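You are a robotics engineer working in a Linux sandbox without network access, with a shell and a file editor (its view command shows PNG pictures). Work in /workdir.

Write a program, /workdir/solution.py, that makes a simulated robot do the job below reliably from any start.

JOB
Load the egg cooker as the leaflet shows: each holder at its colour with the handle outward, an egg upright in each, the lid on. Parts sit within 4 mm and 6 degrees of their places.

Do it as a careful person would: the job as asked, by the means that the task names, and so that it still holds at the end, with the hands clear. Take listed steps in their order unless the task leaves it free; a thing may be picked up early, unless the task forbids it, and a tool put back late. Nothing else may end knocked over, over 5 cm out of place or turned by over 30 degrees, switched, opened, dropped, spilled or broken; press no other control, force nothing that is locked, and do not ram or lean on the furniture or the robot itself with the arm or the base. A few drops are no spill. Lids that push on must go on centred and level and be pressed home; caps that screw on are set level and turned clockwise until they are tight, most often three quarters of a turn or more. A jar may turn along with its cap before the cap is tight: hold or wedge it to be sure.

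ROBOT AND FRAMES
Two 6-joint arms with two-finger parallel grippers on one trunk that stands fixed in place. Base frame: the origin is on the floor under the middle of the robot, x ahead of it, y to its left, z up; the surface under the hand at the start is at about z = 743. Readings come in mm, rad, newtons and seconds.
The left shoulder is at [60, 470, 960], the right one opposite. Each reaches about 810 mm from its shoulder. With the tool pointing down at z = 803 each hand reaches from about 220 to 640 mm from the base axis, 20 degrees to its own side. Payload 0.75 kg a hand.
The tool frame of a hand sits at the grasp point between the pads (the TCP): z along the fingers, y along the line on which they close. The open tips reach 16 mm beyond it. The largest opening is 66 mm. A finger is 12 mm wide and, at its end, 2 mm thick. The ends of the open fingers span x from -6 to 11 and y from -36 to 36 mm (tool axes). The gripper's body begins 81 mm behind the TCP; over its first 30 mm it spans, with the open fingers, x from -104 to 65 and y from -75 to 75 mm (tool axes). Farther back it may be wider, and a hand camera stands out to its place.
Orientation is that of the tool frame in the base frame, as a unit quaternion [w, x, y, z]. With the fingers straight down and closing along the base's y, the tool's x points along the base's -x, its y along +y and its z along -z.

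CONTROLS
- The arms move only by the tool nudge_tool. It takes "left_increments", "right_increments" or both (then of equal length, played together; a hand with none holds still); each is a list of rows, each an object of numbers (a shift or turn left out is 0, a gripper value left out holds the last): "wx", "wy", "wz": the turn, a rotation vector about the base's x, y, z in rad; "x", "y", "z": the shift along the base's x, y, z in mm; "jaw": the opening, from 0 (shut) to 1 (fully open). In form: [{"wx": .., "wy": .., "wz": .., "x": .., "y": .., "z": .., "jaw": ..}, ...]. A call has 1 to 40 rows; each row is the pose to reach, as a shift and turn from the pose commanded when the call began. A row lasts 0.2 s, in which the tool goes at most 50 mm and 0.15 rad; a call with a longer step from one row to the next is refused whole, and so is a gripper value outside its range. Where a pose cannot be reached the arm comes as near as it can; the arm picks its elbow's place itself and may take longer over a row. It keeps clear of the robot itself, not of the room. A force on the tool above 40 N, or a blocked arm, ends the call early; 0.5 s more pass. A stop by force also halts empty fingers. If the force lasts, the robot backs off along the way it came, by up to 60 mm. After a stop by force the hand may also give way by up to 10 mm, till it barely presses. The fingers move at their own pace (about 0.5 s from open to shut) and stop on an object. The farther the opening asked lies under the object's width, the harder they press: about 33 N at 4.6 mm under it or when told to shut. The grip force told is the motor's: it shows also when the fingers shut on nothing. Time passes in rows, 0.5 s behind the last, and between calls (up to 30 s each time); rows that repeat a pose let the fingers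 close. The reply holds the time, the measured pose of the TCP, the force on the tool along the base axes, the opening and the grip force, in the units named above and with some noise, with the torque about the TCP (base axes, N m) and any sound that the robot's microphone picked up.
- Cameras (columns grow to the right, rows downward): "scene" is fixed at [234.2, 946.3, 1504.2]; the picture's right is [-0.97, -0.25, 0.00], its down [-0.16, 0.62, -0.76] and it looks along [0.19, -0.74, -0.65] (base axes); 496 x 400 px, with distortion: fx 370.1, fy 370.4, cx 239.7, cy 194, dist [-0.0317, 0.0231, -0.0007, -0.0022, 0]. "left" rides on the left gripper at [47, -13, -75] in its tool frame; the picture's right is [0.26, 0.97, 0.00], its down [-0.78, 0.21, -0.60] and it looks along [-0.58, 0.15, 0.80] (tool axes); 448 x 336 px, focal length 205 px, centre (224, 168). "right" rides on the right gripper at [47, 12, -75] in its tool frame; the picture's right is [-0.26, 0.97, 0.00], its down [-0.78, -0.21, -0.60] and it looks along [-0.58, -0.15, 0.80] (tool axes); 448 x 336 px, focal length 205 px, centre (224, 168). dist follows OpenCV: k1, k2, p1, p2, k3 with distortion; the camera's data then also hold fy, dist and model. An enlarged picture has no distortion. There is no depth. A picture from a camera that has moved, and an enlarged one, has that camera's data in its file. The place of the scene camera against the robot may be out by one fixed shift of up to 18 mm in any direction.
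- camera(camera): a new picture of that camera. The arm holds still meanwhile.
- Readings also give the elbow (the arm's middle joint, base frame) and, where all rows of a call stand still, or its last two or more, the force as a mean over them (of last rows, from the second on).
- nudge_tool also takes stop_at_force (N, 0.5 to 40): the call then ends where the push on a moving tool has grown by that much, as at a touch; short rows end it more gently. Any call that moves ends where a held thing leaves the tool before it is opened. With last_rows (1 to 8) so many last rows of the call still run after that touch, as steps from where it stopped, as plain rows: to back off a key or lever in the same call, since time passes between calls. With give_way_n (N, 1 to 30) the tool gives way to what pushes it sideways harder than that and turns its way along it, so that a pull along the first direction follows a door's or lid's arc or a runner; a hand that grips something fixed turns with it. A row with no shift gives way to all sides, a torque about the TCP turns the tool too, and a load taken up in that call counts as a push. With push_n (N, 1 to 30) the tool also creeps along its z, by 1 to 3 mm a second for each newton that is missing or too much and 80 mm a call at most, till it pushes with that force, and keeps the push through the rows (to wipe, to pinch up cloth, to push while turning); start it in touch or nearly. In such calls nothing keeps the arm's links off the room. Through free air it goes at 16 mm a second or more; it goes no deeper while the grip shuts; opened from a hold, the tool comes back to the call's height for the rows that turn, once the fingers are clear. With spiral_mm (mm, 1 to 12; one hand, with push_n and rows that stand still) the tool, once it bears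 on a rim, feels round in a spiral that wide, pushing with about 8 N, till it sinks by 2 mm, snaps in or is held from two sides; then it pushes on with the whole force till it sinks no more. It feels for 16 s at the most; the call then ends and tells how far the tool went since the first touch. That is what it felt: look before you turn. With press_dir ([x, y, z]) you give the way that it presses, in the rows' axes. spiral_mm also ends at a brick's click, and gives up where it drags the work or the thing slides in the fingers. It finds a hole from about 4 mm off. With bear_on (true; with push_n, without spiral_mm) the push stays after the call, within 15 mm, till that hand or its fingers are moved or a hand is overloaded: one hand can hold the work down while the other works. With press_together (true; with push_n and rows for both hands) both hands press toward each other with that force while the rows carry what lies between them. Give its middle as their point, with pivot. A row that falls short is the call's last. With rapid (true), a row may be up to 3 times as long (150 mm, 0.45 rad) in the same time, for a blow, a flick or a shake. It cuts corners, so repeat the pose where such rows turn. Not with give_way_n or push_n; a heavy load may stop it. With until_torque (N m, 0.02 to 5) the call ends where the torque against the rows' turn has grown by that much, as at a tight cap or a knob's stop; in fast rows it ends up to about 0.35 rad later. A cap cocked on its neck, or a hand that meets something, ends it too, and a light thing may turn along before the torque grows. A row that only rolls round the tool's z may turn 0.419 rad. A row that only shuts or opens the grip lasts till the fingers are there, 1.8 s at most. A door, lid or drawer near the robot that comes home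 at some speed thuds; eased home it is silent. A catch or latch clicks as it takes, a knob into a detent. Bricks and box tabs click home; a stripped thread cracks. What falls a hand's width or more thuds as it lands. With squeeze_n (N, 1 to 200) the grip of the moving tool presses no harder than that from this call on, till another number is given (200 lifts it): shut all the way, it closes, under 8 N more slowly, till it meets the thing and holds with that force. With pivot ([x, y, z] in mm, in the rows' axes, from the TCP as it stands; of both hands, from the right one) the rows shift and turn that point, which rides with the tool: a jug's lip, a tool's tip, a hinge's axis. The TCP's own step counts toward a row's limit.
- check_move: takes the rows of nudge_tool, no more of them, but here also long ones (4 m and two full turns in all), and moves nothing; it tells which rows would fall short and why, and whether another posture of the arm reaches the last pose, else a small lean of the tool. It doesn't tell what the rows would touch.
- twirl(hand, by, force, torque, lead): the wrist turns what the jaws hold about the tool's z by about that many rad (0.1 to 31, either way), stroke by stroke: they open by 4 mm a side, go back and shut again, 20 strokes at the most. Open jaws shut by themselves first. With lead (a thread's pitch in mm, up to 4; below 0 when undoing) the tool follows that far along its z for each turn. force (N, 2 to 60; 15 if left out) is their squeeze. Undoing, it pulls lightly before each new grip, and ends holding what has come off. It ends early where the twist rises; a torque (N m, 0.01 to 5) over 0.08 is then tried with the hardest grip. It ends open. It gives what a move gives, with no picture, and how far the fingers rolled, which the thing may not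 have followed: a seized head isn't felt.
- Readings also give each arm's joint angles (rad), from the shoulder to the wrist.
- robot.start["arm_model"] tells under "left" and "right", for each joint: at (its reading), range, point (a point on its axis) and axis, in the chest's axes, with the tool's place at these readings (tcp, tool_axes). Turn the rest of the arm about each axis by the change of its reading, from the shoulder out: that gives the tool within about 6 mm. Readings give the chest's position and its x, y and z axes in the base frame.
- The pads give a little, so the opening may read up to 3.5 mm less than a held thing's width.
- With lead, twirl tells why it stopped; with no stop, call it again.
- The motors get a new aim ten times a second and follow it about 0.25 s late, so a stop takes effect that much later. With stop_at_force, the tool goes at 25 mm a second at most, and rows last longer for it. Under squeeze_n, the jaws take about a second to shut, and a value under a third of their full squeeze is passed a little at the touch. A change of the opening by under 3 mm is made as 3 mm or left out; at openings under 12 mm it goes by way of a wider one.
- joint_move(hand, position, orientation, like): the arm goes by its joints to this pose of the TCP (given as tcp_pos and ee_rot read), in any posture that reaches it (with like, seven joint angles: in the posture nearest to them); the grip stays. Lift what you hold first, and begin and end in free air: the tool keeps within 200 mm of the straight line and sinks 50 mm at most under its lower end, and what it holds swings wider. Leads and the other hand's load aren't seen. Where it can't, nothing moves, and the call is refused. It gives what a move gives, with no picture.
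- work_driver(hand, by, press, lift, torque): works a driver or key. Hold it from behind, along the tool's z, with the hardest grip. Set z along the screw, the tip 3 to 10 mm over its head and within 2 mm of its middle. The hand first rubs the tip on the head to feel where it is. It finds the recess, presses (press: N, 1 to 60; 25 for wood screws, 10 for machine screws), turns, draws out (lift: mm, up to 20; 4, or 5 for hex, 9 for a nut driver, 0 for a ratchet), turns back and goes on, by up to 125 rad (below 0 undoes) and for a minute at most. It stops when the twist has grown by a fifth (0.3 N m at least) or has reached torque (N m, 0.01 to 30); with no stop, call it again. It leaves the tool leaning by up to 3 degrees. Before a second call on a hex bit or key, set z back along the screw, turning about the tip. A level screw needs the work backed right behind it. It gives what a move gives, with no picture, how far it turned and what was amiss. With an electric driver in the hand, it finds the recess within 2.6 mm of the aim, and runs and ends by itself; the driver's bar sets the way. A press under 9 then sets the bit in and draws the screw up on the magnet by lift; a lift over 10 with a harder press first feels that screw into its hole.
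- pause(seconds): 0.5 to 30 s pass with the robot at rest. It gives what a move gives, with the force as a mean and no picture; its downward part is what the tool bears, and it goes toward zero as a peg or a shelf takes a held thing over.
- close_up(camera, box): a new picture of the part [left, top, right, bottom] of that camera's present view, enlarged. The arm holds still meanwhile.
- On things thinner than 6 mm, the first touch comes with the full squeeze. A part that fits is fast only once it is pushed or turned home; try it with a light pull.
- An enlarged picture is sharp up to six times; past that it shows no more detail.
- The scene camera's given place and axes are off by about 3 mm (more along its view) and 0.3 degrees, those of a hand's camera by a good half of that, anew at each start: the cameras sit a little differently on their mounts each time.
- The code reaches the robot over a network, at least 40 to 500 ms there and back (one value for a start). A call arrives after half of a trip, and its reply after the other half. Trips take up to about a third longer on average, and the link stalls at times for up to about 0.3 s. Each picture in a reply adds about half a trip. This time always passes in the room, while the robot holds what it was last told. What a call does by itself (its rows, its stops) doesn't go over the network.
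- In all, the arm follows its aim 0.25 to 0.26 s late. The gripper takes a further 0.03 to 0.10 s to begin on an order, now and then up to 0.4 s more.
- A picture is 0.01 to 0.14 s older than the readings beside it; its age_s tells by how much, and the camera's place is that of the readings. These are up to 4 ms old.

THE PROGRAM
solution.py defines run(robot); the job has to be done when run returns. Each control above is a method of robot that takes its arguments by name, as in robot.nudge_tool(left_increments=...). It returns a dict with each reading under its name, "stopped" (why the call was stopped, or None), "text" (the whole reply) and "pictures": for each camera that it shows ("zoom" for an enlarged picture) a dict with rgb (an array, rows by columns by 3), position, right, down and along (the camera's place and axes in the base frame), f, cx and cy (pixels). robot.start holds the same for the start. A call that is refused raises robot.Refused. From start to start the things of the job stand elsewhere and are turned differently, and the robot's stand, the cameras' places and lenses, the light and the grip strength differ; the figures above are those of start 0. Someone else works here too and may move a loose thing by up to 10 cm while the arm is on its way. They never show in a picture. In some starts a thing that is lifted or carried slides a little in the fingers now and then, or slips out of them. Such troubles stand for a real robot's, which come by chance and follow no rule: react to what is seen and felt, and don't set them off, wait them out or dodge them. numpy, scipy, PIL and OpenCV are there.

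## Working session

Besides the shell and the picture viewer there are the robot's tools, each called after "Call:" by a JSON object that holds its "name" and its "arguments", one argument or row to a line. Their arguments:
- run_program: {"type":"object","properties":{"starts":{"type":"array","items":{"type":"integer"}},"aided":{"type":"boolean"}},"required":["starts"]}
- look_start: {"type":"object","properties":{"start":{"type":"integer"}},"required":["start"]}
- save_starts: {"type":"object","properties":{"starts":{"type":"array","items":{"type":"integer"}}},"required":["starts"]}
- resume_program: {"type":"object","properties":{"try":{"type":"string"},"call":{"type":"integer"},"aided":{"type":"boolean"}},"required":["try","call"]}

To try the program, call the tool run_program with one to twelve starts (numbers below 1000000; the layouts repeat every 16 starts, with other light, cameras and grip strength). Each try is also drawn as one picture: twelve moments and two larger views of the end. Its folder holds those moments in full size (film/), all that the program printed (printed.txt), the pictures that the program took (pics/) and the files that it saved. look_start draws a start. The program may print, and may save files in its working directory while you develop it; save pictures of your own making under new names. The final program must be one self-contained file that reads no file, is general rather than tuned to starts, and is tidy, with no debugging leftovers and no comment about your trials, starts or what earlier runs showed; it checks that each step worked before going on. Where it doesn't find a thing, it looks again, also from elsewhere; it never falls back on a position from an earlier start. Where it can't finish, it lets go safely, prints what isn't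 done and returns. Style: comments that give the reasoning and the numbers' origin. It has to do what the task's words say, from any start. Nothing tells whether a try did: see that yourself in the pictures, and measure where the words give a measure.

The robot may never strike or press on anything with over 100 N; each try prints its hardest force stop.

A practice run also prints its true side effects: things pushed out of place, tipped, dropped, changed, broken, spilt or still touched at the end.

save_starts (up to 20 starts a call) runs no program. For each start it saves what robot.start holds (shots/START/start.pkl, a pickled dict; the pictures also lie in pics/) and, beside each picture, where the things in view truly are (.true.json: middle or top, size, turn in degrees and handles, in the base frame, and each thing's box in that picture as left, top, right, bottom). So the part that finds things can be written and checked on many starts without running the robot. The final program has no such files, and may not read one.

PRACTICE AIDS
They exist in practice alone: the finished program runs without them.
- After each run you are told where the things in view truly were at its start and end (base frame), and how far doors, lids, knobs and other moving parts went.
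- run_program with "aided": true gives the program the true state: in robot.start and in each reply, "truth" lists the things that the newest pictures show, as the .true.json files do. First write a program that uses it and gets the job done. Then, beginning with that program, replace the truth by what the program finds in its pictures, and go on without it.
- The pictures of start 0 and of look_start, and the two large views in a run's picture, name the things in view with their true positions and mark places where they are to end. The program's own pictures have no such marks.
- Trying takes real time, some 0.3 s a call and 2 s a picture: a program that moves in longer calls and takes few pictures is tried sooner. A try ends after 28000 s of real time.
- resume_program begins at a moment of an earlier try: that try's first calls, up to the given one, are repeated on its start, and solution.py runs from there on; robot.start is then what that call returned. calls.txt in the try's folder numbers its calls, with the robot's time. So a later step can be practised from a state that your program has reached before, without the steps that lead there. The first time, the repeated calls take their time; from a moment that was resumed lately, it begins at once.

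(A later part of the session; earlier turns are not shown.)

```bash
cd /workdir && wc -l parts/* && cat parts/8_transfer.py
```

```text
    94 parts/1_geometry.py
   294 parts/2_shapes.py
   212 parts/3_vision.py
   357 parts/4_belief.py
   265 parts/5_arm.py
   427 parts/6_plan.py
   181 parts/7_look.py
   293 parts/8_transfer.py
   271 parts/9_job.py
   114 parts/debug.py
  2508 total
# ------------------------------------------------------------------------------- moving things

EGG_SQUEEZE = 12    # twenty times an egg's weight, and well under what cracks a shell


class Transfer:
    """One arm's handling of one thing, from the grasp to the release."""

    def __init__(self, lookout, arm, thing, start):
        self.lookout, self.planner, self.world = lookout, lookout.planner, lookout.world
        self.arm, self.thing = arm, thing
        self.place, self.turn = start, np.eye(4)    # whence the thing comes, later where it goes
        self.aim = None                             # the tool's pose there

    def grasp(self, hold, width):
        """Go to the thing, looking on the way whether it is still there, and shut the fingers."""
        arm, thing = self.arm, self.thing
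        self.aim = thing.pose @ hold
        gap = self.planner.widest_gap(arm, thing, self.aim, width)
        arm.hold = hold  # DEBUG

        def way():
            return self.planner.way_back(arm, thing.pose @ hold)

        self.planner.travel(arm, arm.inverse(way()[-1]), width + gap)
        for steps in ([3, 2], [1], []):
            self.check_table(arm.look())
            if steps:
                arm.follow(arm.inverse(way()[steps]), 20)
        arm.settle(way()[1], TIP[None], gap / 6)
        arm.follow(arm.inverse(way()[:1]), 8)
        is_egg = thing.shape is EGG
        for tries_left in (2, 1, 0):
            # A finger that meets a standing egg 1 mm early rolls it by over 2 degrees.
            arm.settle(way()[0], TIP[None], 1.2, way()[0][:3, 1] * is_egg)
            debug_say(f"bend {100 * (arm.joints[2] - BEND):.0f}", "at grasp", untwist(inv(way()[0]) @ arm.tool.pose) / doubt(1, 1, 1, 1))  # DEBUG
            arm.grip(0, squeeze_n=EGG_SQUEEZE if is_egg else 200)
            debug_say("closed", arm.opening, untwist(inv(way()[0]) @ arm.tool.pose) / doubt(1, 1, 1, 1), debug_truth(arm, thing) if thing.shape is EGG else "")  # DEBUG
            # The arm may creep while the fingers shut, and leave them too near an edge.  Then they
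            # take a new grip, except on an egg, which might fall over meanwhile.
            if is_egg or not tries_left or norm((inv(way()[0]) @ arm.tool.pose)[:3:2, 3]) < 3.5:
                break
            arm.grip(width + NARROW_GAP)
        # The pads give by up to 3.5 mm, and the width is known to within about 3.
        if not max(width - 6, width / 2) < arm.opening < width + 3:
            raise Trouble(f"the fingers shut to {arm.opening} mm instead of on the {thing}")
        tips = arm.tool.pose @ shift(*TIP)      # the fingers have centred the thing between them
        off_centre = (inv(tips) @ way()[0] @ shift(*TIP))[1, 3]
        thing.attach(arm.tool, shift(*-off_centre * tips[:3, 1]) @ thing.pose)
        thing.loosen(np.r_[1, 0.3, 1, np.full(3, 1.5 * DEG)], tips)
        arm.held = thing

    def check_table(self, view):
        """Make sure that nobody has moved the thing or one of its neighbours."""
        thing, world = self.thing, self.world
        doubtful = [other for other in self.lookout.take_in(view, thing)
                    if other.parent is world.table and other.shape in GRASPS
                    and norm(other.middle - thing.middle) < 150]
        if world.share_in_view(view, thing) > 0.3:
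            doubtful.insert(0, thing)
        for other in doubtful:
            seen = world.observe(view, other, nudged=True) or self.seen_from_afar(other)
            if not seen and other.parent is world.table:
                world.forget(other)
                raise Trouble(f"the {other} is no longer where it was")

    def seen_from_afar(self, thing):
        return self.lookout.confirm(self.lookout.overview(thing.surroundings(12), 2), thing)

    def check_hold(self, thorough=False):
        """Measure how the thing sits in the fingers, since it may have slid."""
        arm, thing = self.arm, self.thing
        thing.loosen(SLIDE / 6, arm.tool.pose @ shift(*TIP))
        if thorough:    # no weight takes up the play about the shoulder's upright axis
            arm.tool.loosen(doubt(0, 0, 0, 0.4), arm.stand.pose)
        seen = self.lookout.confirm(arm.look(), thing)
        if not seen:
            thing.loosen(SLIDE, arm.tool.pose @ shift(*TIP))
        if thorough or not seen:
            seen |= self.seen_from_afar(thing)
        debug_say("in hand", seen, arm.opening, untwist(arm.hold @ thing.local) / doubt(1, 1, 1, 1), debug_truth(arm, thing) if thorough else "")  # DEBUG
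        return seen

    def lift(self):
        """Raise the thing out of its place, and make sure that it has come along."""
        arm = self.arm
        arm.follow(arm.nearest_joints(self.planner.way_up(arm, arm.tool.pose, self.place)[1:]), 12)
        if not self.check_hold():
            raise Trouble(f"the {self.thing} is not seen in the hand")

    def costs(self, place):
        """The cost of each turn with which the thing, as it is held, can be left at the place."""
        return self.planner.access(self.arm, self.thing, place, inv(self.thing.local)[None],
                                   np.array([self.arm.opening]))[:, 0]

    def aim_at(self, place, most=np.inf):
        """Choose the thing's turn at the place: the nearest of the good ones within `most` rad."""
        swing = norm(untwist(inv(place.pose @ place.turns()) @ self.thing.pose)[:, 3:], axis=1)
        costs = np.where(swing < most, self.costs(place) + 0.02 * swing, np.inf)
        debug_say("put costs", costs.min())  # DEBUG
        turn = place.turns()[costs.argmin()]
        self.aim = place.pose @ turn @ inv(self.thing.local)
        if not np.isfinite(costs.min()):
            raise Trouble(f"the {self.thing} does not fit its place as it is held")
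        self.place, self.turn = place, turn

    def tool(self, rise=0.0):
        """The tool's pose that holds the thing so far above its place."""
        x, y, _ = np.multiply.outer(self.place.mouth, np.greater(rise, 5))
        return shift(x, y, rise) @ self.place.pose @ self.turn @ inv(self.thing.local)

    def height(self):
        return self.thing.pose[2, 3] - self.place.pose[2, 3]

    def move_to(self, rise, pace):
        heights = np.linspace(self.height(), rise, 2 + int(abs(self.height() - rise) / 10))[1:]
        self.arm.follow(self.arm.inverse(self.tool(heights)), pace)
        debug_say("down", rise, self.place.error(self.thing), self.arm.reply[self.arm.side + "_wrist_force"])  # DEBUG

    def steady(self, rise):
        """Bring the underside's corners to within 1.2 mm, under the 2 mm of play in a close fit."""
        underside = moved(self.thing.local, self.thing.shape.corners[::2])
        self.arm.settle(self.tool(rise), underside, 1.2)
        debug_say("hover", self.place.error(self.thing))  # DEBUG

    def carry_over(self, place):
        """Carry the thing to just above the place."""
        arm = self.arm
        self.aim_at(place)
        self.planner.travel(arm, arm.inverse(self.planner.way_up(arm, self.tool(), place)[-1]))
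        self.check_hold(thorough=True)
        self.aim_at(place)
        arm.follow(arm.inverse(self.planner.way_up(arm, self.tool(), place)[:0:-1]), 12)

    def put(self, place):
        """Lower the thing into the place; where it catches, try again."""
        self.carry_over(place)
        for _ in range(4):
            self.check_hold(thorough=True)
            if self.enter() and self.touch_down():
                return self.release()
            self.move_to(place.depth + 8, 8)
            self.aim_at(place, 0.1)     # catching may have turned it in the fingers
        raise Trouble(f"the {self.thing} does not go down into its place")

    def rake(self, catch, places):
        """Hook the thing into another one and draw that along."""
        arm = self.arm
        self.carry_over(places[0])
        self.check_table(arm.look())
        self.check_hold(thorough=True)
        self.steady(self.place.depth + 5)
        debug_say("hook", debug_truth(arm, self.thing), debug_truth(arm, catch))  # DEBUG
        self.move_to(0, 3)
        tools = np.array([place.pose for place in places]) @ self.turn @ inv(self.thing.local)
        arm.follow(arm.nearest_joints(tools), 6)
        catch.attach(self.world.table, places[-1].pose @ inv(places[0].local))
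        catch.loosen(doubt(12, 0.3, 0.1, 15))
        debug_say("dragged", self.height(), debug_truth(arm, self.thing), debug_truth(arm, catch))  # DEBUG

    def set_right(self, place):
        """Correct a thing that is in its place already, without taking it out."""
        self.aim_at(place)
        if not self.touch_down():
            raise Trouble(f"the {self.thing} does not go down into its place")
        self.release()

    def enter(self):
        """Lower the thing past the edge at which a close fit begins; False if it catches there,
        which shows as half the way not made or as a tilt of half the tolerance."""
        depth = self.place.depth
        self.steady(depth + 6)
        if depth > 15:
            self.move_to(depth - 12, 5)
            self.check_hold()
            if self.height() > depth - 6 or norm(self.place.error(self.thing)[3:5]) > 3:
                return False
            self.move_to(6, 8)
        return True

    def touch_down(self):
        """Set the thing on its support; False if it stays higher than measuring can explain."""
        self.steady(4)
        if self.thing.shape is EGG and not self.place.in_cooker:
            # Dragged along the table by 2 mm an egg tips over, so it is let go just above it.
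            for rise in (1.5, 1, 0.5, 0):
                if self.height() > 1.8:
                    self.move_to(rise, 3)
        elif self.place.drop:
            self.steady(0)
        else:
            self.move_to(0, 3)
            for depth in (2.5, 4.5, 7):     # until the thing stays behind the command
                self.arm.press(self.tool(), depth)
                debug_say("press", depth, self.place.error(self.thing), self.arm.reply[self.arm.side + "_wrist_force"])  # DEBUG
                if self.height() > 2.2 - depth:
                    break
        return self.height() < (5 if self.place.in_cooker else 9)

    def let_go(self, support):
        """Open the fingers as wide as there is room for."""
        arm, thing = self.arm, self.thing
        arm.held = None
        thing.attach(support, thing.pose)
        thing.loosen(doubt(1.5, 1.5, 2, 2), shift(*thing.middle))
        arm.grip(arm.opening + self.planner.widest_gap(arm, thing, arm.tool.pose, arm.opening))

    def come_to_rest(self):
        """Expect what the place does to a thing that is let go: a ring centres, a floor levels.

        The lid is left to be measured in full, since a rib on the rim would tilt it only little.
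        """
        thing, place = self.thing, self.place
        local = inv(place.pose) @ thing.pose
        if thing.shape is EGG and place.in_cooker:
            thing.attach(place.parent, place.rest)
            thing.loosen(doubt(0.6, 0.8, 2.5, 0), place.rest @ shift(z=EGG_WAIST))
            place.parent.loosen(doubt(1, 0, 0, 1))      # the light holder may have given way
        elif thing.shape is not LID and tilt_of(place.pose) < 1:
            thing.attach(place.parent, place.pose @ flat(*local[:2, 3], 0, yaw_of(local)))
            thing.loosen(doubt(2.5, 0.3, 1.5 if thing.shape is EGG else 0.1, 2))

    def release(self):
        """Let go, draw back, and see whether the thing has stayed."""
        arm, thing = self.arm, self.thing
        debug_say("before release", debug_truth(arm, thing) if thing.shape is EGG else "")  # DEBUG
        self.let_go(self.place.parent)
        self.come_to_rest()
        way = arm.nearest_joints(self.planner.way_back(arm, arm.tool.pose))
        arm.follow(way[1:3], 10)
        seen = self.lookout.confirm(arm.look(), thing)
        arm.follow(way[3:], 20)
        debug_say("left", seen, self.place.error(thing), debug_truth(arm, thing))  # DEBUG
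        if not seen and thing.shape is EGG and not thing.in_cooker:
            self.world.forget(thing)    # if it lies, it would pass for upright from some sides
            raise Trouble("the egg may have fallen over")
        if not seen and not self.lookout.look_again(thing):
            raise Trouble(f"the {thing} did not stay where it was put")

    def abandon(self):
        """After a trouble: put down what the hand still holds, and get clear."""
        arm, thing, place = self.arm, self.thing, self.place
        self.planner.failures.append(self.aim)
        if arm.held:
            arm.grip(0)
            if arm.opening > 2:
                return self.set_aside()
            arm.held = None
            if place.in_cooker and norm(place.error(thing)[:2]) < 15:   # it may have fallen in
                thing.attach(place.parent, place.rest @ self.turn)
                thing.loosen(doubt(3, 3, 6, 3), shift(*thing.middle))
                self.get_clear()
                return self.lookout.look_again(thing)
            self.world.forget(thing)
        self.get_clear()

    def set_aside(self, near=None):
        """Lift the thing straight out and put it on the table: standing, lying or as it hangs."""
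        arm, thing = self.arm, self.thing
        rise = self.planner.cruise() - thing.surroundings(0)[:, 2].min()
        if rise > 0:
            arm.follow(arm.nearest_joints(shift(z=np.linspace(0, rise, 8)[1:]) @ arm.tool.pose), 12)
        if self.check_hold(thorough=True):
            stops = [*(self.planner.stops(thing, near) if near else ()), *self.planner.stops(thing)]
            for place in sorted(stops, key=lambda stop: tilt_of(stop.pose) > 1):
                if np.isfinite(self.costs(place).min()):
                    return self.put(place)
        for spot in self.planner.free_spots(thing)[:1]:
            above = shift(*(spot - thing.middle)[:2]) @ arm.tool.pose
            self.planner.travel(arm, arm.nearest_joints(above))
            self.lay_down()
            return self.world.forget(thing)
        raise Trouble(f"there is no place to set the {thing} down")

    def get_clear(self):
        arm = self.arm
        if arm.tool.pose[2, 3] < self.planner.cruise() + 10:
            arm.grip(arm.opening + NARROW_GAP)
            arm.follow(arm.nearest_joints(self.planner.way_back(arm, arm.tool.pose)[1:]), 15)

    def lay_down(self):
        """As a last resort, lower the thing where it is until something bears it, and let go."""
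        arm = self.arm
        if arm.held:
            drop = self.thing.surroundings(0)[:, 2].min() - self.world.height
            with contextlib.suppress(Trouble):
                for tool in shift(z=-np.arange(0, drop + 3, 3)) @ arm.tool.pose:
                    arm.follow(arm.nearest_joints(tool[None]), 3)
                    if arm.tool.pose[2, 3] > tool[2, 3] + 4:
                        break
            self.let_go(self.world.table)
        self.get_clear()
```

```bash
cd /workdir && cat parts/4_belief.py
```

```text
# ------------------------------------------------------------------------------ what is where

class Belief:
    """A Kalman filter over the errors of all frames, six numbers to a frame."""

    def __init__(self):
        self.errors = np.zeros(0)
        self.covariance = np.zeros((0, 0))

    def new_slot(self):
        self.errors = np.pad(self.errors, (0, 6))
        self.covariance = np.pad(self.covariance, (0, 6))
        return np.arange(len(self.errors) - 6, len(self.errors))

    def predict(self, camera, frame):
        """The frame's pose as the camera should see it, and its derivatives by the errors."""
        expected = inv(camera.pose) @ frame.pose
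        slopes = np.zeros((6, len(self.errors)))
        for index in np.union1d(camera.slots(), frame.slots()):
            self.errors[index] += 1e-5
            slopes[:, index] = untwist(inv(camera.pose @ expected) @ frame.pose) / 1e-5
            self.errors[index] -= 1e-5
        return expected, slopes

    def correct(self, slopes, spread, step, information):
        """Take in a fit that moved a predicted pose with covariance `spread` by `step`."""
        gain = self.covariance @ slopes.T @ inv(spread)
        self.errors += gain @ step
        self.covariance -= gain @ (spread - inv(inv(spread) + information)) @ gain.T
        self.covariance = (self.covariance + self.covariance.T) / 2


def doubt(level, height, tilt, yaw):
    """Standard deviations of a pose's six numbers, from mm and degrees."""
    return np.array([level, level, height, tilt * DEG, tilt * DEG, yaw * DEG])


class Frame:
    """A pose relative to a parent frame (None for the base), with an error that is estimated."""

    def __init__(self, belief, parent, base, deviation):
        self.belief, self.slot = belief, belief.new_slot()
        self.parent, self.base = parent, base
        self.fade(0, deviation)

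    @property
    def local(self):
        return self.base @ cached_twist(tuple(self.belief.errors[self.slot]))

    @property
    def pose(self):
        return self.parent.pose @ self.local if self.parent else self.local

    def slots(self):
        return np.r_[self.parent.slots(), self.slot] if self.parent else self.slot

    def attach(self, parent, pose):
        """From now on the frame rides on `parent`, starting from `pose` in the base frame."""
        self.parent, self.base = parent, inv(parent.pose) @ pose
        self.fade(0, np.zeros(6))

    def loosen(self, deviation, axes=None):
        """Add doubt, along and about its own axes or those of another pose in the base frame."""
        axes = np.eye(4) if axes is None else inv(self.pose) @ axes
        turn, lever = axes[:3, :3], np.cross(axes[:3, 3], axes[:3, :3].T).T
        factor = np.block([[turn, lever], [0 * turn, turn]]) * deviation
        self.belief.covariance[np.ix_(self.slot, self.slot)] += factor @ factor.T

    def fade(self, kept, deviation):
        """Forget the error's estimate but for the share `kept`."""
        self.belief.errors[self.slot] *= kept
        self.belief.covariance[self.slot] *= kept
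        self.belief.covariance[:, self.slot] *= kept
        self.loosen(np.sqrt(1 - kept ** 2) * deviation)


class Thing(Frame):
    def __init__(self, shape, parent, pose):
        super().__init__(parent.belief, parent, inv(parent.pose) @ pose, np.zeros(6))
        self.shape = shape
        self.votes = Counter()  # a holder's colour as the pictures have shown it
        self.tries = 0          # how often the robot has set about moving it

    @property
    def colour(self):
        return max(self.votes, key=self.votes.get, default=None)

    @property
    def in_cooker(self):
        return is_of_cooker(self.parent)

    @property
    def middle(self):
        return moved(self.pose, self.shape.corners).mean(0)

    def surroundings(self, margin):
        """The corners of a box round the thing."""
        corners = moved(self.pose, self.shape.corners)
        return corners + margin * np.sign(corners - self.middle)

    def __str__(self):
        return f"{self.colour} holder" if self.colour else NAMES[self.shape]


def is_of_cooker(frame):
    """Whether the frame is the cooker, or a thing that it carries."""
    return isinstance(frame, Thing) and (frame.shape is COOKER or frame.in_cooker)


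# The work area's x and y from and to, and spots for searching it.  It runs from the robot's plate
# to a little beyond the arms' reach, and over the table's length to both sides of the cooker.
WORK_AREA = np.array([190, -790, 950, 790])
SPOTS = lattice(np.arange(230, 860, 40), np.arange(-680, 681, 40), [0])
FIT_NOISE = doubt(0.2, 0.3, 0.15, 0.1)  # what the models' own errors leave open in one picture
# How far a thing may slide, in the tool's axes: mainly along the pads and round the closing line.
SLIDE = np.array([3, 0.2, 3, 1.5 * DEG, 6 * DEG, 1 * DEG])
# Shares of samples that lie on an edge.  A true fit has 0.6 even in a poor picture, but a wide
# search finds as much in clutter.  Beyond a clean fit there is no need to search on.
GOOD_FIT, SURE_FIT, CLEAN_FIT = 0.55, 0.7, 0.88


def around(spot, half_width):
    return np.r_[spot[:2] - half_width, spot[:2] + half_width]


def handle_colour(view, pose, blockers):
    handle = KNOB + lattice((-3, 3), (-2, 2), (-6, 0, 6))
    ring = circle(0, 0, RING, 23, 12)[:, :3]
    colours = (view.colour(moved(pose, points), blockers) for points in (handle, ring))
    return colour_name(*colours, 0.42)      # its upright faces get half the light of a level one


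class World:
    """The things found so far, and the means to find and follow them in pictures."""

    def __init__(self):
        self.belief = Belief()
        # The table's height is given only roughly; the pictures make it exact.
        self.table = Frame(self.belief, None, shift(z=743), doubt(0, 10, 0, 0))
        self.things = []
        self.vacated = {}   # shape: the place from which such a thing has last gone
        self.unseen = np.ones(len(SPOTS))   # the chance that a missing thing there was overlooked

    def all(self, shape):
        return [thing for thing in self.things if thing.shape is shape]

    @property
    def height(self):
        return self.table.pose[2, 3]

    @property
    def centre(self):
        """The y at which the work area has its middle: the cooker's, once that is found."""
        return next((cooker.pose[1, 3] for cooker in self.all(COOKER)), 0.0)

    @property
    def area(self):
        return WORK_AREA + (0, self.centre) * 2

    @property
    def spots(self):
        return SPOTS + (0, self.centre, self.height)

    def forget(self, thing):
        debug_say("forget", thing, thing.pose[:3, 3])  # DEBUG
        self.things.remove(thing)
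        self.vacated[thing.shape] = np.r_[thing.middle[:2], self.height]
        self.unseen[:] = 1

    def is_new_colour(self, name, but=None):
        return name and name not in [thing.colour for thing in self.things if thing is not but]

    def blockers(self, view, but=None):
        back = inv(view.camera.pose)
        return [(thing.shape, back @ thing.pose) for thing in self.things if thing is not but]

    def share_in_view(self, view, thing):
        pose = inv(view.camera.pose) @ thing.pose
        return (len(view.visible(thing.shape, pose, self.blockers(view, thing)))
                / len(thing.shape.seen_from(inv(pose)[:3, 3])))

    def match(self, view, thing, seek=True):
        """Fit the thing to a picture.  Returns the fit's merit (0 if the thing is not there, 1 for
        a clean fit just where expected), its number of hits, the pose, and the arguments for
        correcting the belief."""
        shape = thing.shape
        expected, slopes = self.belief.predict(view.camera, thing)
        spread = slopes @ self.belief.covariance @ slopes.T + np.diag(FIT_NOISE ** 2)
        # Distance comes from apparent size, which blur and bevels falsify by about 0.15 mm a side.
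        sight = inv(expected)[:3, 3] * 0.15 / shape.radius
        spread[:3, :3] += np.outer(sight, sight)
        blockers, fits = self.blockers(view, thing), []
        restarts = view.seek(shape, expected, spread, blockers) if seek else ()
        for start in itertools.chain([expected], restarts):
            pose, information, quality, hits = view.fit(shape, start, expected, spread, blockers)
            step = untwist(inv(expected) @ pose)
            surprise = step @ inv(spread) @ step    # 6 is usual for six numbers
            merit = quality ** 2 * np.exp(-surprise / 25)
            fits.append((merit, hits, quality, surprise, pose, step, information))
            if len(fits) > 1 and quality > CLEAN_FIT:
                break
        best = max(fits, key=lambda fit: fit[0] * fit[1] ** 0.5)    # by merit, and by hits a little
        merit, hits, quality, surprise, pose, step, information = best
        debug_fit(view, thing, pose, blockers, quality, hits, step, surprise)  # DEBUG
        needed = SURE_FIT if len(fits) > 4 and shape is COOKER else GOOD_FIT
        good = quality >= needed and hits >= 20 and surprise < 40
        return good * merit, hits, pose, (slopes, spread, step, information)

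    def observe(self, view, thing, nudged=False, seek=True):
        """Correct all estimates by a picture of the thing; False if it is not where expected.

        With `nudged` it may have been pushed or have slid a little, if that fits better by more
        than chance explains for so many samples.
        """
        merit, _, pose, correction = self.match(view, thing, seek)
        if nudged and merit < 0.7:
            before = self.belief.covariance.copy()
            if thing.parent is self.table and tilt_of(thing.pose) < 5 * DEG:
                thing.loosen(doubt(6, 0, 0, 6))
            elif thing.parent is self.table or thing.in_cooker:
                thing.loosen(doubt(4, 4, 5, 5), shift(*thing.middle))
            elif thing.parent is view.camera.parent:
                thing.loosen(SLIDE, thing.parent.pose @ shift(*TIP))
            else:   # the hand's camera tells how it is held, so the hand is off across this view
                thing.parent.loosen(doubt(5, 0, 0, 0), view.camera.pose)
            loose = self.match(view, thing)
            if merit < loose[0] * (1 - 2.3 / np.sqrt(loose[1] + 1)):
                merit, _, pose, correction = loose
            else:
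                self.belief.covariance = before
        if merit:
            self.belief.correct(*correction)
        if merit and thing.shape is HOLDER and not thing.tries:     # later the hand shades it
            name = handle_colour(view, pose, self.blockers(view, thing))
            if self.is_new_colour(name, thing):
                thing.votes[name] += view.focal / pose[2, 3]
        return merit > 0

    def candidates(self, view, shape, rest, area):
        """Places and turns on the table at which the picture resembles the shape, best first."""
        back, skin = inv(view.camera.pose), moved(rest, shape.skin)
        radius = norm(skin[:, :2], axis=1).max()
        period = shape.period if rest is shape.rests[0] else 2 * np.pi
        step = 4 if radius < 60 else 6
        yaws = np.arange(0, period or 1e-3, 1.5 * step / radius)
        if shape in (LEAFLET, COOKER):      # their print faces the robot, more or less
            yaws = yaws[np.sin(yaws) < (-0.6 if shape is LEAFLET else 0)]
        side = 24 * step    # within a patch this wide the shape shows the same edges
        offsets = lattice(*[np.arange(0, side, step) - side / 2] * 2, [0])
        found = []
        for x, y in lattice(np.arange(area[0], area[2], side), np.arange(area[1], area[3], side)):
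            middle = np.array([x + side / 2, y + side / 2, self.height])
            places = middle + offsets
            usable = view.is_free(moved(back, places + (0, 0, min(skin[:, 2].max(), 30))))
            for thing in self.things:
                if {thing.shape, shape} != {EGG, BOARD}:
                    local = moved(inv(thing.pose), places + (0, 0, 10))
                    usable &= ((local < thing.shape.low) | (local > thing.shape.high)).any(1)
            if not usable.any():
                continue
            places, slides = places[usable], np.float32(offsets[usable] @ back[:3, :3].T)
            for yaw in yaws:
                pose = back @ flat(*middle, yaw) @ rest
                edges = shape.seen_from(inv(pose)[:3, 3], 1 + len(shape.edges) // 100)
                points = np.repeat(slides[:, None], len(edges), 1)
                points += np.float32(moved(pose, edges[:, :3]))
                blur = 0.55 * step * view.focal / max(pose[2, 3], 100)
                scores = view.agreement(pose, edges, points, blur)
                found += [(scores[k], *places[k], yaw)
                          for k in np.argsort(-scores)[:2 if period else 60]]
        chosen = []
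        for _, x, y, z, yaw in sorted(found, reverse=True)[:3000]:
            if all(np.hypot(x - a, y - b) > 2.5 * step
                   or abs(wrapped(yaw - c, period or 1)) * radius > 5 * step for a, b, c in chosen):
                chosen.append((x, y, yaw))
                yield back @ flat(x, y, z, yaw) @ rest

    def discover(self, view, shape, wanted, area):
        """Add up to `wanted` things of this shape that are on the table and not yet known.

        Once such a thing has gone from where it was, toppled ones are looked for as well, and
        leaning ones near that place.
        """
        fits, blockers, searches = [], self.blockers(view), [(shape.rests[0], area)]
        if shape in self.vacated:
            searches += [(rest, area) for rest in shape.rests[1:]]
            searches += [(lean, around(self.vacated[shape], 140)) for lean in shape.leans]
        for rest, patch in searches:
            deviation = doubt(8, 4, 0.3, 8) if rest is shape.rests[0] else doubt(7, 7, 6, 6)
            spread = np.diag(deviation ** 2)
            for pose in itertools.islice(self.candidates(view, shape, rest, patch), 8 + 8 * wanted):
                start = next(view.seek(shape, pose, spread / 6, blockers), pose)
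                pose, _, quality, hits = view.fit(shape, start, pose, spread, blockers)
                fits.append((quality ** 2 * hits, pose, spread, rest))
        for _, pose, spread, rest in sorted(fits, key=lambda fit: -fit[0]):
            # Those taken meanwhile may hide parts of this one, so it is judged anew.
            pose, _, quality, hits = view.fit(shape, pose, pose, spread / 9, self.blockers(view))
            needed = 0.3 * len(shape.seen_from(inv(pose)[:3, 3]))
            debug_cand(view, shape, pose, quality, hits, needed)  # DEBUG
            if hits >= needed and quality >= (SURE_FIT if hits < 150 else GOOD_FIT):
                wanted -= self.admit(view, shape, rest, pose)
            if not wanted:
                break

    def admit(self, view, shape, rest, pose):
        """Make a thing of a fit if its colour is right and its place is free."""
        blockers, height = self.blockers(view), self.height
        if any(rest is lean for lean in shape.leans):   # any angle is possible, so the fit's holds
            rest = shape.grounded(view.camera.pose @ pose)
        found, upright = view.camera.pose @ pose @ inv(rest), rest is shape.rests[0]
        deviation = doubt(30, 0.3, 0.1, 10) if upright else doubt(30, 2, 4, 10)
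        if shape is HOLDER and not self.is_new_colour(handle_colour(view, pose, blockers)):
            return False
        if shape is EGG:
            inside = moved(pose, 0.7 * EGG.skin + (0, 0, 9))
            seen = view.is_free(inside) & ~view.blocked(inside, blockers)
            if seen.mean() < 0.3 or is_shell(view.colours(inside[seen])).mean() < 0.85:
                return False
            if any((np.abs((inv(board.pose) @ found)[:2, 3]) < BOARD.high[:2]).all()
                   for board in self.all(BOARD)):
                height += EGG_IN_BOARD if upright else 2 * EGG_IN_BOARD
                if EGG in self.vacated:     # after a fall it may lean in its hole
                    deviation = doubt(30, 2, 12, 10)
        eye = view.camera.pose[:3, 3]   # slide it along the line of sight onto what it stands on
        place = eye + (found[:3, 3] - eye) * (height - eye[2]) / (found[2, 3] - eye[2])
        standing = flat(*place, yaw_of(found)) @ rest
        others = [thing for thing in self.things if {thing.shape, shape} != {EGG, BOARD}]
        middle = moved(standing, shape.corners).mean(0)
        if (clearance(moved(standing, shape.skin)[None], others)[0] < -4
                or any(norm(thing.middle - middle) < 30 for thing in others)):
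            return False
        thing = Thing(shape, self.table, standing)
        thing.loosen(deviation, shift(*middle))
        if not self.observe(view, thing, seek=False):
            return False
        self.things.append(thing)
        debug_say("found", thing, thing.middle, round(tilt_of(thing.pose) / DEG))  # DEBUG
        return True


def clearance(points, things, limit=25.0):
    """For each set of points, its least distance from the things' solids, up to `limit`."""
    flat_points = points.reshape(-1, 3)
    x, y, z = columns = np.ascontiguousarray(flat_points.T, np.float32)
    lowest, highest = columns.min(1), columns.max(1)
    nearest = np.full(len(flat_points), limit, np.float32)
    for shape, pose in [(thing.shape, thing.pose) for thing in things] + [(PEDESTAL, np.eye(4))]:
        corners = moved(pose, shape.corners)
        low, high = corners.min(0) - limit, corners.max(0) + limit
        if (low < highest).all() and (high > lowest).all():
            near = np.flatnonzero((z < high[2]) & (x > low[0]) & (x < high[0])
                                  & (y > low[1]) & (y < high[1]))
            nearest[near] = np.minimum(nearest[near],
                                       shape.distance(moved(inv(pose), flat_points[near])))
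    return nearest.reshape(points.shape[:-1]).min(-1)
```

```bash
cd /workdir && cat parts/9_job.py && cat parts/7_look.py
```

```text
# ------------------------------------------------------------------------------------- the job

# A step is a kind of part and a colour.  The leaflet orders the stages, but not the steps within
# one.  Holders stay in the later stages because their neighbours and the eggs may nudge them.
HOLDERS, EGGS = ([(shape, colour) for colour in COLOURS] for shape in (HOLDER, EGG))
STAGES = [[(GUARD, None)], [(GRID, None)], HOLDERS[:3], HOLDERS, HOLDERS + EGGS, [(LID, None)]]
# The share of the tolerance beyond which a part is taken up, for each round over a stage.  The
# first rounds keep a quarter for the error of measuring; the later ones are for mishaps.
ROUNDS = (0.75, 0.75, 0.75, 1, 1, 1.25, 1.25, 1.25)


class Job:
    def __init__(self, robot):
        self.world = World()
        self.arms = [Arm(robot, self.world, side) for side in ("left", "right")]
        self.planner = Planner(self.world, self.arms)
        self.lookout = Lookout(robot, self.planner)
        self.cells = {}         # colour: the cell at its mark
        self.transfer = None    # the one that is under way

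    @property
    def cooker(self):
        if not self.world.all(COOKER):
            raise Trouble("the cooker is not found")
        return self.world.all(COOKER)[0]

    def prepare(self):
        """Swing the arms out of the view, high over all things, and find those."""
        for arm in self.arms:
            arm.take_over()
        for arm in self.arms:
            self.attempt(arm.follow, [np.r_[arm.joints[0], arm.parked[1:]], arm.parked], 35)
        self.attempt(self.lookout.survey)
        for _ in range(3):
            self.attempt(self.study_cooker)
            if self.cells:
                return self.attempt(self.lookout.search)
        raise Trouble("it is not known which holder goes where")

    def study_cooker(self):
        """Read the marks, and learn each arm's errors, from five pictures by each hand."""
        votes = np.zeros((6, 6))
        for arm in self.arms[::-1]:
            for view in self.lookout.tour(self.cooker.pose[:3, 3] + (0, 0, RIM), 5, [arm]):
                self.lookout.take_in(view)
                votes += self.lookout.read_marks(view, self.cooker)
        pairs = linear_sum_assignment(votes, maximize=True)
        debug_say("cooker", self.cooker.pose[:3, 3], yaw_of(self.cooker.pose) / DEG, votes[pairs], pairs[1])  # DEBUG
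        if np.count_nonzero(votes[pairs]) < 5:
            raise Trouble("the marks on the rim cannot be read")
        self.cells = {COLOURS[colour]: CELLS[cell] for colour, cell in zip(*pairs)}

    def part(self, shape, colour):
        """The part for a step, or None if none is known.

        Of the eggs that is one in this holder already, then one astray in the cooker; or else the
        nearest of the least tried, since it may bar the others.
        """
        supports = [shape is EGG and self.part(HOLDER, colour), *self.world.all(COOKER),
                    self.world.table]
        parts = [part for part in self.world.all(shape)
                 if part.parent in supports and (shape is not HOLDER or part.colour == colour)]
        return min(parts, default=None, key=lambda part: (
            supports.index(part.parent), part.tries,
            min(norm(part.middle - arm.shoulder) for arm in self.arms)))

    def loaded(self, shape, colour):
        """The step's part if it is in the cooker, or else None."""
        part = self.part(shape, colour)
        return part if part and part.in_cooker else None

    def seat(self, shape, colour):
        """The place that the leaflet shows for a part."""
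        floor = FLOOR + GUARD_PLATE
        if shape is GUARD:      # its feet are set in, so the close fit begins at the plate
            return Place(shape, self.cooker, shift(z=FLOOR), RIM - FLOOR - 8)
        if shape is GRID:
            return Place(shape, self.cooker, shift(z=floor), RIM - floor)
        if shape is LID:        # it passes between the handles
            return Place(shape, self.cooker, shift(z=RIM - LID_RIB), 48)
        if shape is HOLDER:
            x, side = self.cells[colour]
            outward = flat(x, side * ROW, floor, (side - 1) * np.pi / 2)
            return Place(shape, self.cooker, outward, GRID_WALL)
        if not self.loaded(HOLDER, colour):
            raise Trouble("the holder for this egg is not in the cooker")
        # An egg keeps away from the handle's stem for as long as it can.
        return Place(shape, self.loaded(HOLDER, colour), shift(z=EGG_IN_RING), 6, (0, -7, 0))

    def goal(self, shape, colour):
        """The place to aim for.  The grid has 2.5 mm of play in the cooker, and a holder 2 mm in
        the grid: it enters its cell in the middle and then uses most of that toward its seat.

        Where the hand would come down on a handle in every grasp, an egg is let go up to 6 mm
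        early.  It is over 9 mm deep in the ring by then, which guides it home upright.
        """
        place, grid = self.seat(shape, colour), self.loaded(GRID, None)
        egg = shape is EGG and self.part(EGG, colour)
        while egg and place.drop < 6 and self.planner.least_cost(egg, place) > 1.5 * NO_ROOM:
            place.drop, place.local = place.drop + 3, shift(z=3) @ place.local
        if shape is HOLDER and grid:
            middle = flat(*grid.local[:2, 3], 0, wrapped(yaw_of(grid.local), np.pi)) @ place.local
            toward = np.clip((place.local - middle)[:3, 3], -1.5, 1.5)
            place.local, place.mouth = shift(*toward) @ middle, self.cooker.pose[:3, :3] @ -toward
        return place

    def misfit(self, step):
        """How much of the tolerance of 4 mm and 6 degrees the step's part uses up."""
        part = self.loaded(*step)
        if not part:
            return np.inf
        error = self.seat(*step).error(part)
        return max(norm(error[:3]) / 4, norm(error[3:]) / 6)

    def place_of(self, thing, goals):
        """The thing's present place, with the depth from which it has to be lifted straight."""
        raised = thing.shape is EGG and thing.pose[2, 3] > self.world.height + EGG_IN_BOARD / 2
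        depth = next((goal.depth for goal in goals if goal.parent is thing.parent), 10 * raised)
        return Place(thing.shape, thing.parent, thing.local, depth)

    def fetch(self, thing, goals):
        """Take the thing in a grasp that serves at these places, if need be by way of the table."""
        thing.tries += 1
        for _ in range(6):
            debug_save(self)  # DEBUG
            self.get_at(thing)
            start = self.place_of(thing, goals)
            arm, grasp, stop = self.planner.first_leg(thing, start, goals or [start])
            self.transfer = Transfer(self.lookout, arm, thing, start)
            self.transfer.grasp(grasp["pose"], grasp["width"])
            if not stop:
                return
            self.transfer.lift()
            self.transfer.put(stop)
            self.transfer = None
        raise Trouble(f"the {thing} gets no nearer to its place")

    def bring(self, step):
        """Bring a step's part to its place."""
        thing, goal = self.part(*step), self.goal(*step)
        if not thing:
            raise Trouble(f"{self.describe(step)} is not found")
        debug_say("bring", self.describe(step), goal.drop, thing.in_cooker and self.seat(*step).error(thing))  # DEBUG
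        self.fetch(thing, [goal])
        if norm(goal.error(thing)[:3]) < 6:
            self.transfer.set_right(goal)
        else:
            self.transfer.lift()
            self.transfer.put(goal)
        self.transfer = None

    def gather(self, shape):
        """Rake in those of a kind that are out of reach, while their rake is still at hand.

        An egg within 780 mm is only barred by its neighbours, and those will go before it.
        """
        far = {thing: self.planner.overreach(thing.middle) for thing in self.world.all(shape)}
        for thing in sorted(far, key=far.get):
            if far[thing] > (80 if shape is EGG else 0):
                for _ in range(2):      # left where it is, it would bar those behind it
                    self.attempt(self.get_at, thing)

    def get_at(self, thing):
        """If no hand can take the thing, put aside what bars it and rake it nearer."""
        for _ in range(7):
            if thing not in self.world.things or not self.planner.needs_raking(thing):
                return
            for view in self.lookout.tour(thing.middle, 3):
                self.lookout.take_in(view)
            rake, places = self.planner.raking(thing)
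            debug_say("rake", rake, len(places), thing, thing.middle)  # DEBUG
            self.fetch(rake, places)
            self.transfer.lift()
            if places:
                self.transfer.rake(thing, places)
            self.transfer.set_aside(near=None if rake.shape is GRID else self.transfer.arm)
            self.transfer = None
            if places and thing.shape is EGG:   # it lies now, and may have rolled a little
                self.world.forget(thing)
                self.recover()
            elif places and not self.lookout.look_again(thing):
                raise Trouble(f"the {thing} is not where the rake should have left it")

    def review(self, stage):
        """Measure anew, from three sides, how the parts of a stage sit."""
        for part in filter(None, (self.loaded(*step) for step in stage)):
            part.loosen(doubt(0, 0, 1, 0) if part.shape is EGG else doubt(1, 0, 0, 1),
                        shift(*part.middle))
        for view in self.lookout.tour(self.cooker.pose[:3, 3] + (0, 0, RIM), 3):
            self.lookout.take_in(view)
        for step in stage:  # DEBUG
            debug_say("review", self.describe(step), round(self.misfit(step), 2), self.loaded(*step) and self.seat(*step).error(self.loaded(*step)))  # DEBUG

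    def recover(self):
        """Free the hand, find out anew where things are, and look closely at the doubtful ones."""
        if self.transfer:
            self.transfer.abandon()
            self.transfer = None
        for arm in self.arms:
            arm.take_over()
        settled = [thing for thing in self.world.things
                   if not thing.tries or thing.parent is not self.world.table]
        self.lookout.survey()
        if EGG in self.lookout.missing() and EGG in self.world.vacated:
            self.lookout.search_cooker(self.cooker)
        self.lookout.search()
        for spot in [thing.middle for thing in self.world.things if thing not in settled]:
            for view in self.lookout.tour(spot, 3):
                self.lookout.take_stock(view, spot)
        for egg in self.world.all(EGG):
            if tilt_of(egg.pose) > 45 * DEG and not egg.in_cooker:
                self.lookout.tell_axis(egg, about("y", np.array([0, np.pi])))

    def attempt(self, action, *arguments):
        """Carry out an action, and recover if it meets with trouble."""
        for _ in range(5):
            try:
                return action(*arguments)
            except Trouble as trouble:
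                print("Trouble:", trouble)
                debug_say("TROUBLE", trouble)  # DEBUG
                action, arguments = self.recover, ()
        raise Trouble("one trouble follows another")

    def load(self):
        """Go through the stages; each is measured, and put right, before the next one begins."""
        for stage in STAGES:
            if debug_skip(self, stage): continue  # DEBUG
            for allowed in ROUNDS:
                allowed /= 2 if stage[0][0] is GRID else 1     # the holders inherit its error
                amiss = [step for step in stage if self.misfit(step) > allowed]
                if not amiss:
                    break
                # The grid rakes the eggs; as it goes in but once, they are gone through twice.
                for shape in {GRID: [EGG, EGG], HOLDER: [HOLDER]}.get(stage[-1][0], []):
                    self.gather(shape)
                for step in amiss:
                    self.attempt(self.bring, step)
                self.attempt(self.review, stage)
            if max(map(self.misfit, stage)) > 2.5:  # 10 mm off, it would be in the next part's way
                raise Trouble("nothing more may go in while a part is out of its place")

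    def describe(self, step):
        shape, colour = step
        return f"the {NAMES[shape]}" + (f" for the {colour} mark" if colour else "")

    def finish(self):
        """Leave the hands empty and clear, and tell what is not done."""
        try:
            if self.transfer:
                self.transfer.lay_down()
            self.planner.park()
        except Trouble as trouble:
            print("Not parked:", trouble)
        steps = dict.fromkeys(itertools.chain(*STAGES))
        undone = [self.describe(step) for step in steps if self.misfit(step) > 1]
        print("Not in place: " + ", ".join(undone) if undone else "The egg cooker is loaded.")
        debug_end(self)  # DEBUG


def run(robot):
    job = Job(robot)
    try:
        job.prepare()
        debug_save(job)  # DEBUG
        job.load()
    except (Trouble, robot.Refused, np.linalg.LinAlgError) as trouble:
        print("Giving up:", trouble)
    finally:
        job.finish()
# ------------------------------------------------------------------------------------- looking

WANTED = {COOKER: 1, LEAFLET: 1, GUARD: 1, GRID: 1, LID: 1, BOARD: 1, EGG: 6, HOLDER: 6}
CELLS = [(x, side) for side in SIDES for x in COLUMNS]
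COLOURS = ("black", "white", "blue", "green", "yellow", "red")  # as the leaflet takes them


class Lookout:
    """Finds the things and keeps track of them, with the scene's and the hands' cameras."""

    def __init__(self, robot, planner):
        self.planner, self.world, self.arms = planner, planner.world, planner.arms
        # Its given place may be out by up to 18 mm, and its axes by 0.3 degrees.
        self.scene = Camera(robot, "scene", self.world.belief, None, doubt(10, 10, 0.3, 0.3))

    def overview(self, points, per_mm):
        """The scene camera's picture of the points, without what the arms hide."""
        view = self.scene.view(points, per_mm)
        for arm in self.arms:
            arm.hide(view)
        return view

    def tour(self, point, count, arms=None):
        """Pictures of a point by the nearest hand, from postures that differ widely."""
        for arm in sorted(arms or self.arms, key=lambda arm: norm(arm.shoulder - point)):
            postures = self.planner.viewpoints(arm, point)
            postures = postures[np.abs(postures[:, 5]) < 2.4]
            if len(postures):
                novelty = np.full(len(postures), np.inf)
                for _ in range(count):
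                    posture = postures[novelty.argmax()]
                    novelty = np.minimum(novelty, norm(postures - posture, axis=1))
                    self.planner.travel(arm, posture, FULL_OPENING)
                    yield arm.look()
                return

    def take_in(self, view, but=None):
        """Correct the estimates by all that a picture shows; returns what it should show but
        does not."""
        absent = []
        for thing in self.planner.others(but):
            share = self.world.share_in_view(view, thing) if thing.shape is not LEAFLET else 0
            seen = share > 0.2 and self.world.observe(view, thing)
            per_mm = view.focal / norm(thing.middle - view.camera.pose[:3, 3])
            if not seen and share > 0.7 and per_mm > 0.4:
                debug_say("absent", thing, round(share, 2), round(norm(view.camera.pose[:3, 3] - thing.middle)))  # DEBUG
                absent.append(thing)
        return absent

    def confirm(self, view, thing):
        """Whether the thing is seen.  What is round it comes first, since that fixes the camera."""
        self.take_in(view, thing)
        return self.world.observe(view, thing, nudged=True)

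    def look_again(self, thing):
        """Look for the thing from other sides, and forget it if it is not there.

        In the cooker a forgotten thing is hard to find again, so there each look is wider.
        """
        for view in self.tour(thing.middle, 6 if thing.in_cooker else 2):
            if self.confirm(view, thing):
                return True
            thing.loosen(thing.in_cooker * doubt(4, 5, 10, 6), shift(*thing.middle))
        self.world.forget(thing)
        return False

    def close_ups(self, thing):
        """Enlarged pictures of a thing, from four sides on which little of it is hidden."""
        def plain(view):
            self.take_in(view, thing)
            return self.world.share_in_view(view, thing) > 0.4
        for view in itertools.islice(filter(plain, self.tour(thing.middle, 9)), 4):
            yield view.camera.view(thing.surroundings(8), 3)

    def tell_axis(self, egg, turns):
        """Find which of these turns about its middle sets a fallen egg's pose right.

        It looks much the same end for end, so enlarged pictures have to tell.  If they show no egg
        at all, it is forgotten.
        """
        middle = shift(z=EGG.high[2] / 2)
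        turns, spread = middle @ turns @ inv(middle), np.diag(doubt(3, 3, 5, 5) ** 2)
        hits = np.zeros(len(turns))
        for view in self.close_ups(egg):
            hits += [view.fit(EGG, pose, pose, spread, self.world.blockers(view, egg))[3]
                     for pose in inv(view.camera.pose) @ egg.pose @ turns]
        debug_say("ends", np.sort(hits)[::-1][:6])  # DEBUG
        egg.attach(egg.parent, egg.pose @ turns[hits.argmax()])
        egg.loosen(doubt(4, 4, 8, 8), shift(*egg.middle))
        if not sum(self.world.observe(view, egg) for view in self.close_ups(egg)):
            self.world.forget(egg)

    def shell_votes(self, view, points):
        """What a picture tells for or against an unknown egg at each point."""
        seen = moved(inv(view.camera.pose), points)
        known = [blocker for blocker in self.world.blockers(view) if blocker[0] is EGG]
        telling = view.shows(points, self.world) & ~view.blocked(2 * seen, known)   # none behind it
        return telling * np.where(is_shell(view.colours(seen)), 1.0, -2.0)

    def search_cooker(self, cooker):
        """Look for an egg that has fallen into the cooker, where it may lie at any height and
        angle: it fills the space that looks brown from all sides."""
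        axes = np.arange(-100, 101, 5), np.arange(-70, 71, 5), np.arange(FLOOR, RIM + 40, 5)
        points, votes = moved(cooker.pose, lattice(*axes)), np.zeros(list(map(len, axes)))
        for view in self.tour(cooker.pose[:3, 3] + (0, 0, RIM), 6):
            self.take_in(view)
            votes += uniform_filter(self.shell_votes(view, points).reshape(votes.shape), 7)
        debug_say("stray", votes.max(), points[votes.argmax()])  # DEBUG
        if votes.max() > 0.8:   # one clear view is worth 1, but the walls hide much
            egg = Thing(EGG, cooker, shift(*points[votes.argmax()]) @ shift(z=-EGG.high[2] / 2))
            self.world.things.append(egg)
            x, y, z = unit(box_skin((-1, -1, -1, 1, 1, 1), 0.5)).T
            self.tell_axis(egg, about("z", np.arctan2(y, x)) @ about("y", np.arccos(z)))

    def read_marks(self, view, cooker):
        """The colours that a picture shows on the rim, as votes: [colour, cell]."""
        pose, blockers = inv(view.camera.pose) @ cooker.pose, self.world.blockers(view, cooker)
        names = []
        for x, side in CELLS:
            mark, metal = (view.colour(moved(pose @ shift(x, side * MARK_ROW, RIM),
                                             lattice(along, (-2, 2), [0])), blockers)
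                           for along in ((-10, -3, 3, 10), (-28, -23, 23, 28)))
            names.append(colour_name(mark, metal, 0.8))
        return np.array([[name == colour for name in names] for colour in COLOURS])

    def missing(self):
        return [shape for shape, count in WANTED.items() if len(self.world.all(shape)) < count]

    def take_stock(self, view, spot=None):
        """Round a spot, or else everywhere: forget what has gone, and find what is missing."""
        world = self.world
        area = world.area if spot is None else around(spot, 190)
        for thing in self.take_in(view):
            inside = (thing.middle[:2] > area[:2]).all() and (thing.middle[:2] < area[2:]).all()
            loose = thing.parent is world.table and thing.shape is not COOKER
            if inside and loose and not world.observe(view, thing, nudged=True):
                world.forget(thing)
        for shape in self.missing():
            world.discover(view, shape, WANTED[shape] - len(world.all(shape)), area)
        spots = world.spots
        plain = ((spots[:, :2] - 30 > area[:2]) & (spots[:, :2] + 30 < area[2:])).all(1)
        for corner in lattice((-25, 25), (-25, 25), [10]):
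            plain &= view.shows(spots + corner, world)
        world.unseen[plain] *= 0.2

    def survey(self):
        """Take stock by the scene camera, and again if the work turns out to lie to one side."""
        self.planner.park()
        for _ in range(2):
            area, heights = self.world.area, self.world.height + np.array([-8, 157])
            self.take_stock(self.overview(lattice(area[::2], area[1::2], heights), 1.0))
            if not self.missing() or abs(self.world.area[1] - area[1]) < 150:
                break

    def likely_spots(self):
        """How likely each spot is to hold a missing thing, before any looking."""
        spots = self.world.spots + (0, 0, 30)
        gaps = clearance(spots[:, None], self.world.things, 300)
        chances = np.exp(-norm((spots - spots.mean(0)) / (350, 650, np.inf), axis=1) ** 2)
        hints = [place for shape, place in self.world.vacated.items() if shape in self.missing()]
        hints += [board.middle for board in self.world.all(BOARD) if EGG in self.missing()]
        for hint in hints:      # a thing is moved by up to 100 mm, or rolls about as far
            chances += 8 * np.exp(-(norm(spots - hint, axis=1) / 130) ** 2)
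        return chances * (gaps > 5)

    def search(self):
        """Look with the hands for what is still missing."""
        nearness = np.exp(-(norm(SPOTS[:, None] - SPOTS, axis=2) / 70) ** 2)
        for _ in range(14):
            if not self.missing():
                break
            best = (nearness @ (self.world.unseen * self.likely_spots())).argmax()
            spot = self.world.spots[best] + (0, 0, 20)
            debug_say("search", spot, [NAMES[s] for s in self.missing()])  # DEBUG
            self.world.unseen[nearness[best] > 0.4] *= 0.3    # even if no hand gets a view of it
            for view in self.tour(spot, 2):
                self.take_stock(view, spot)
                if not self.missing():
                    break
```

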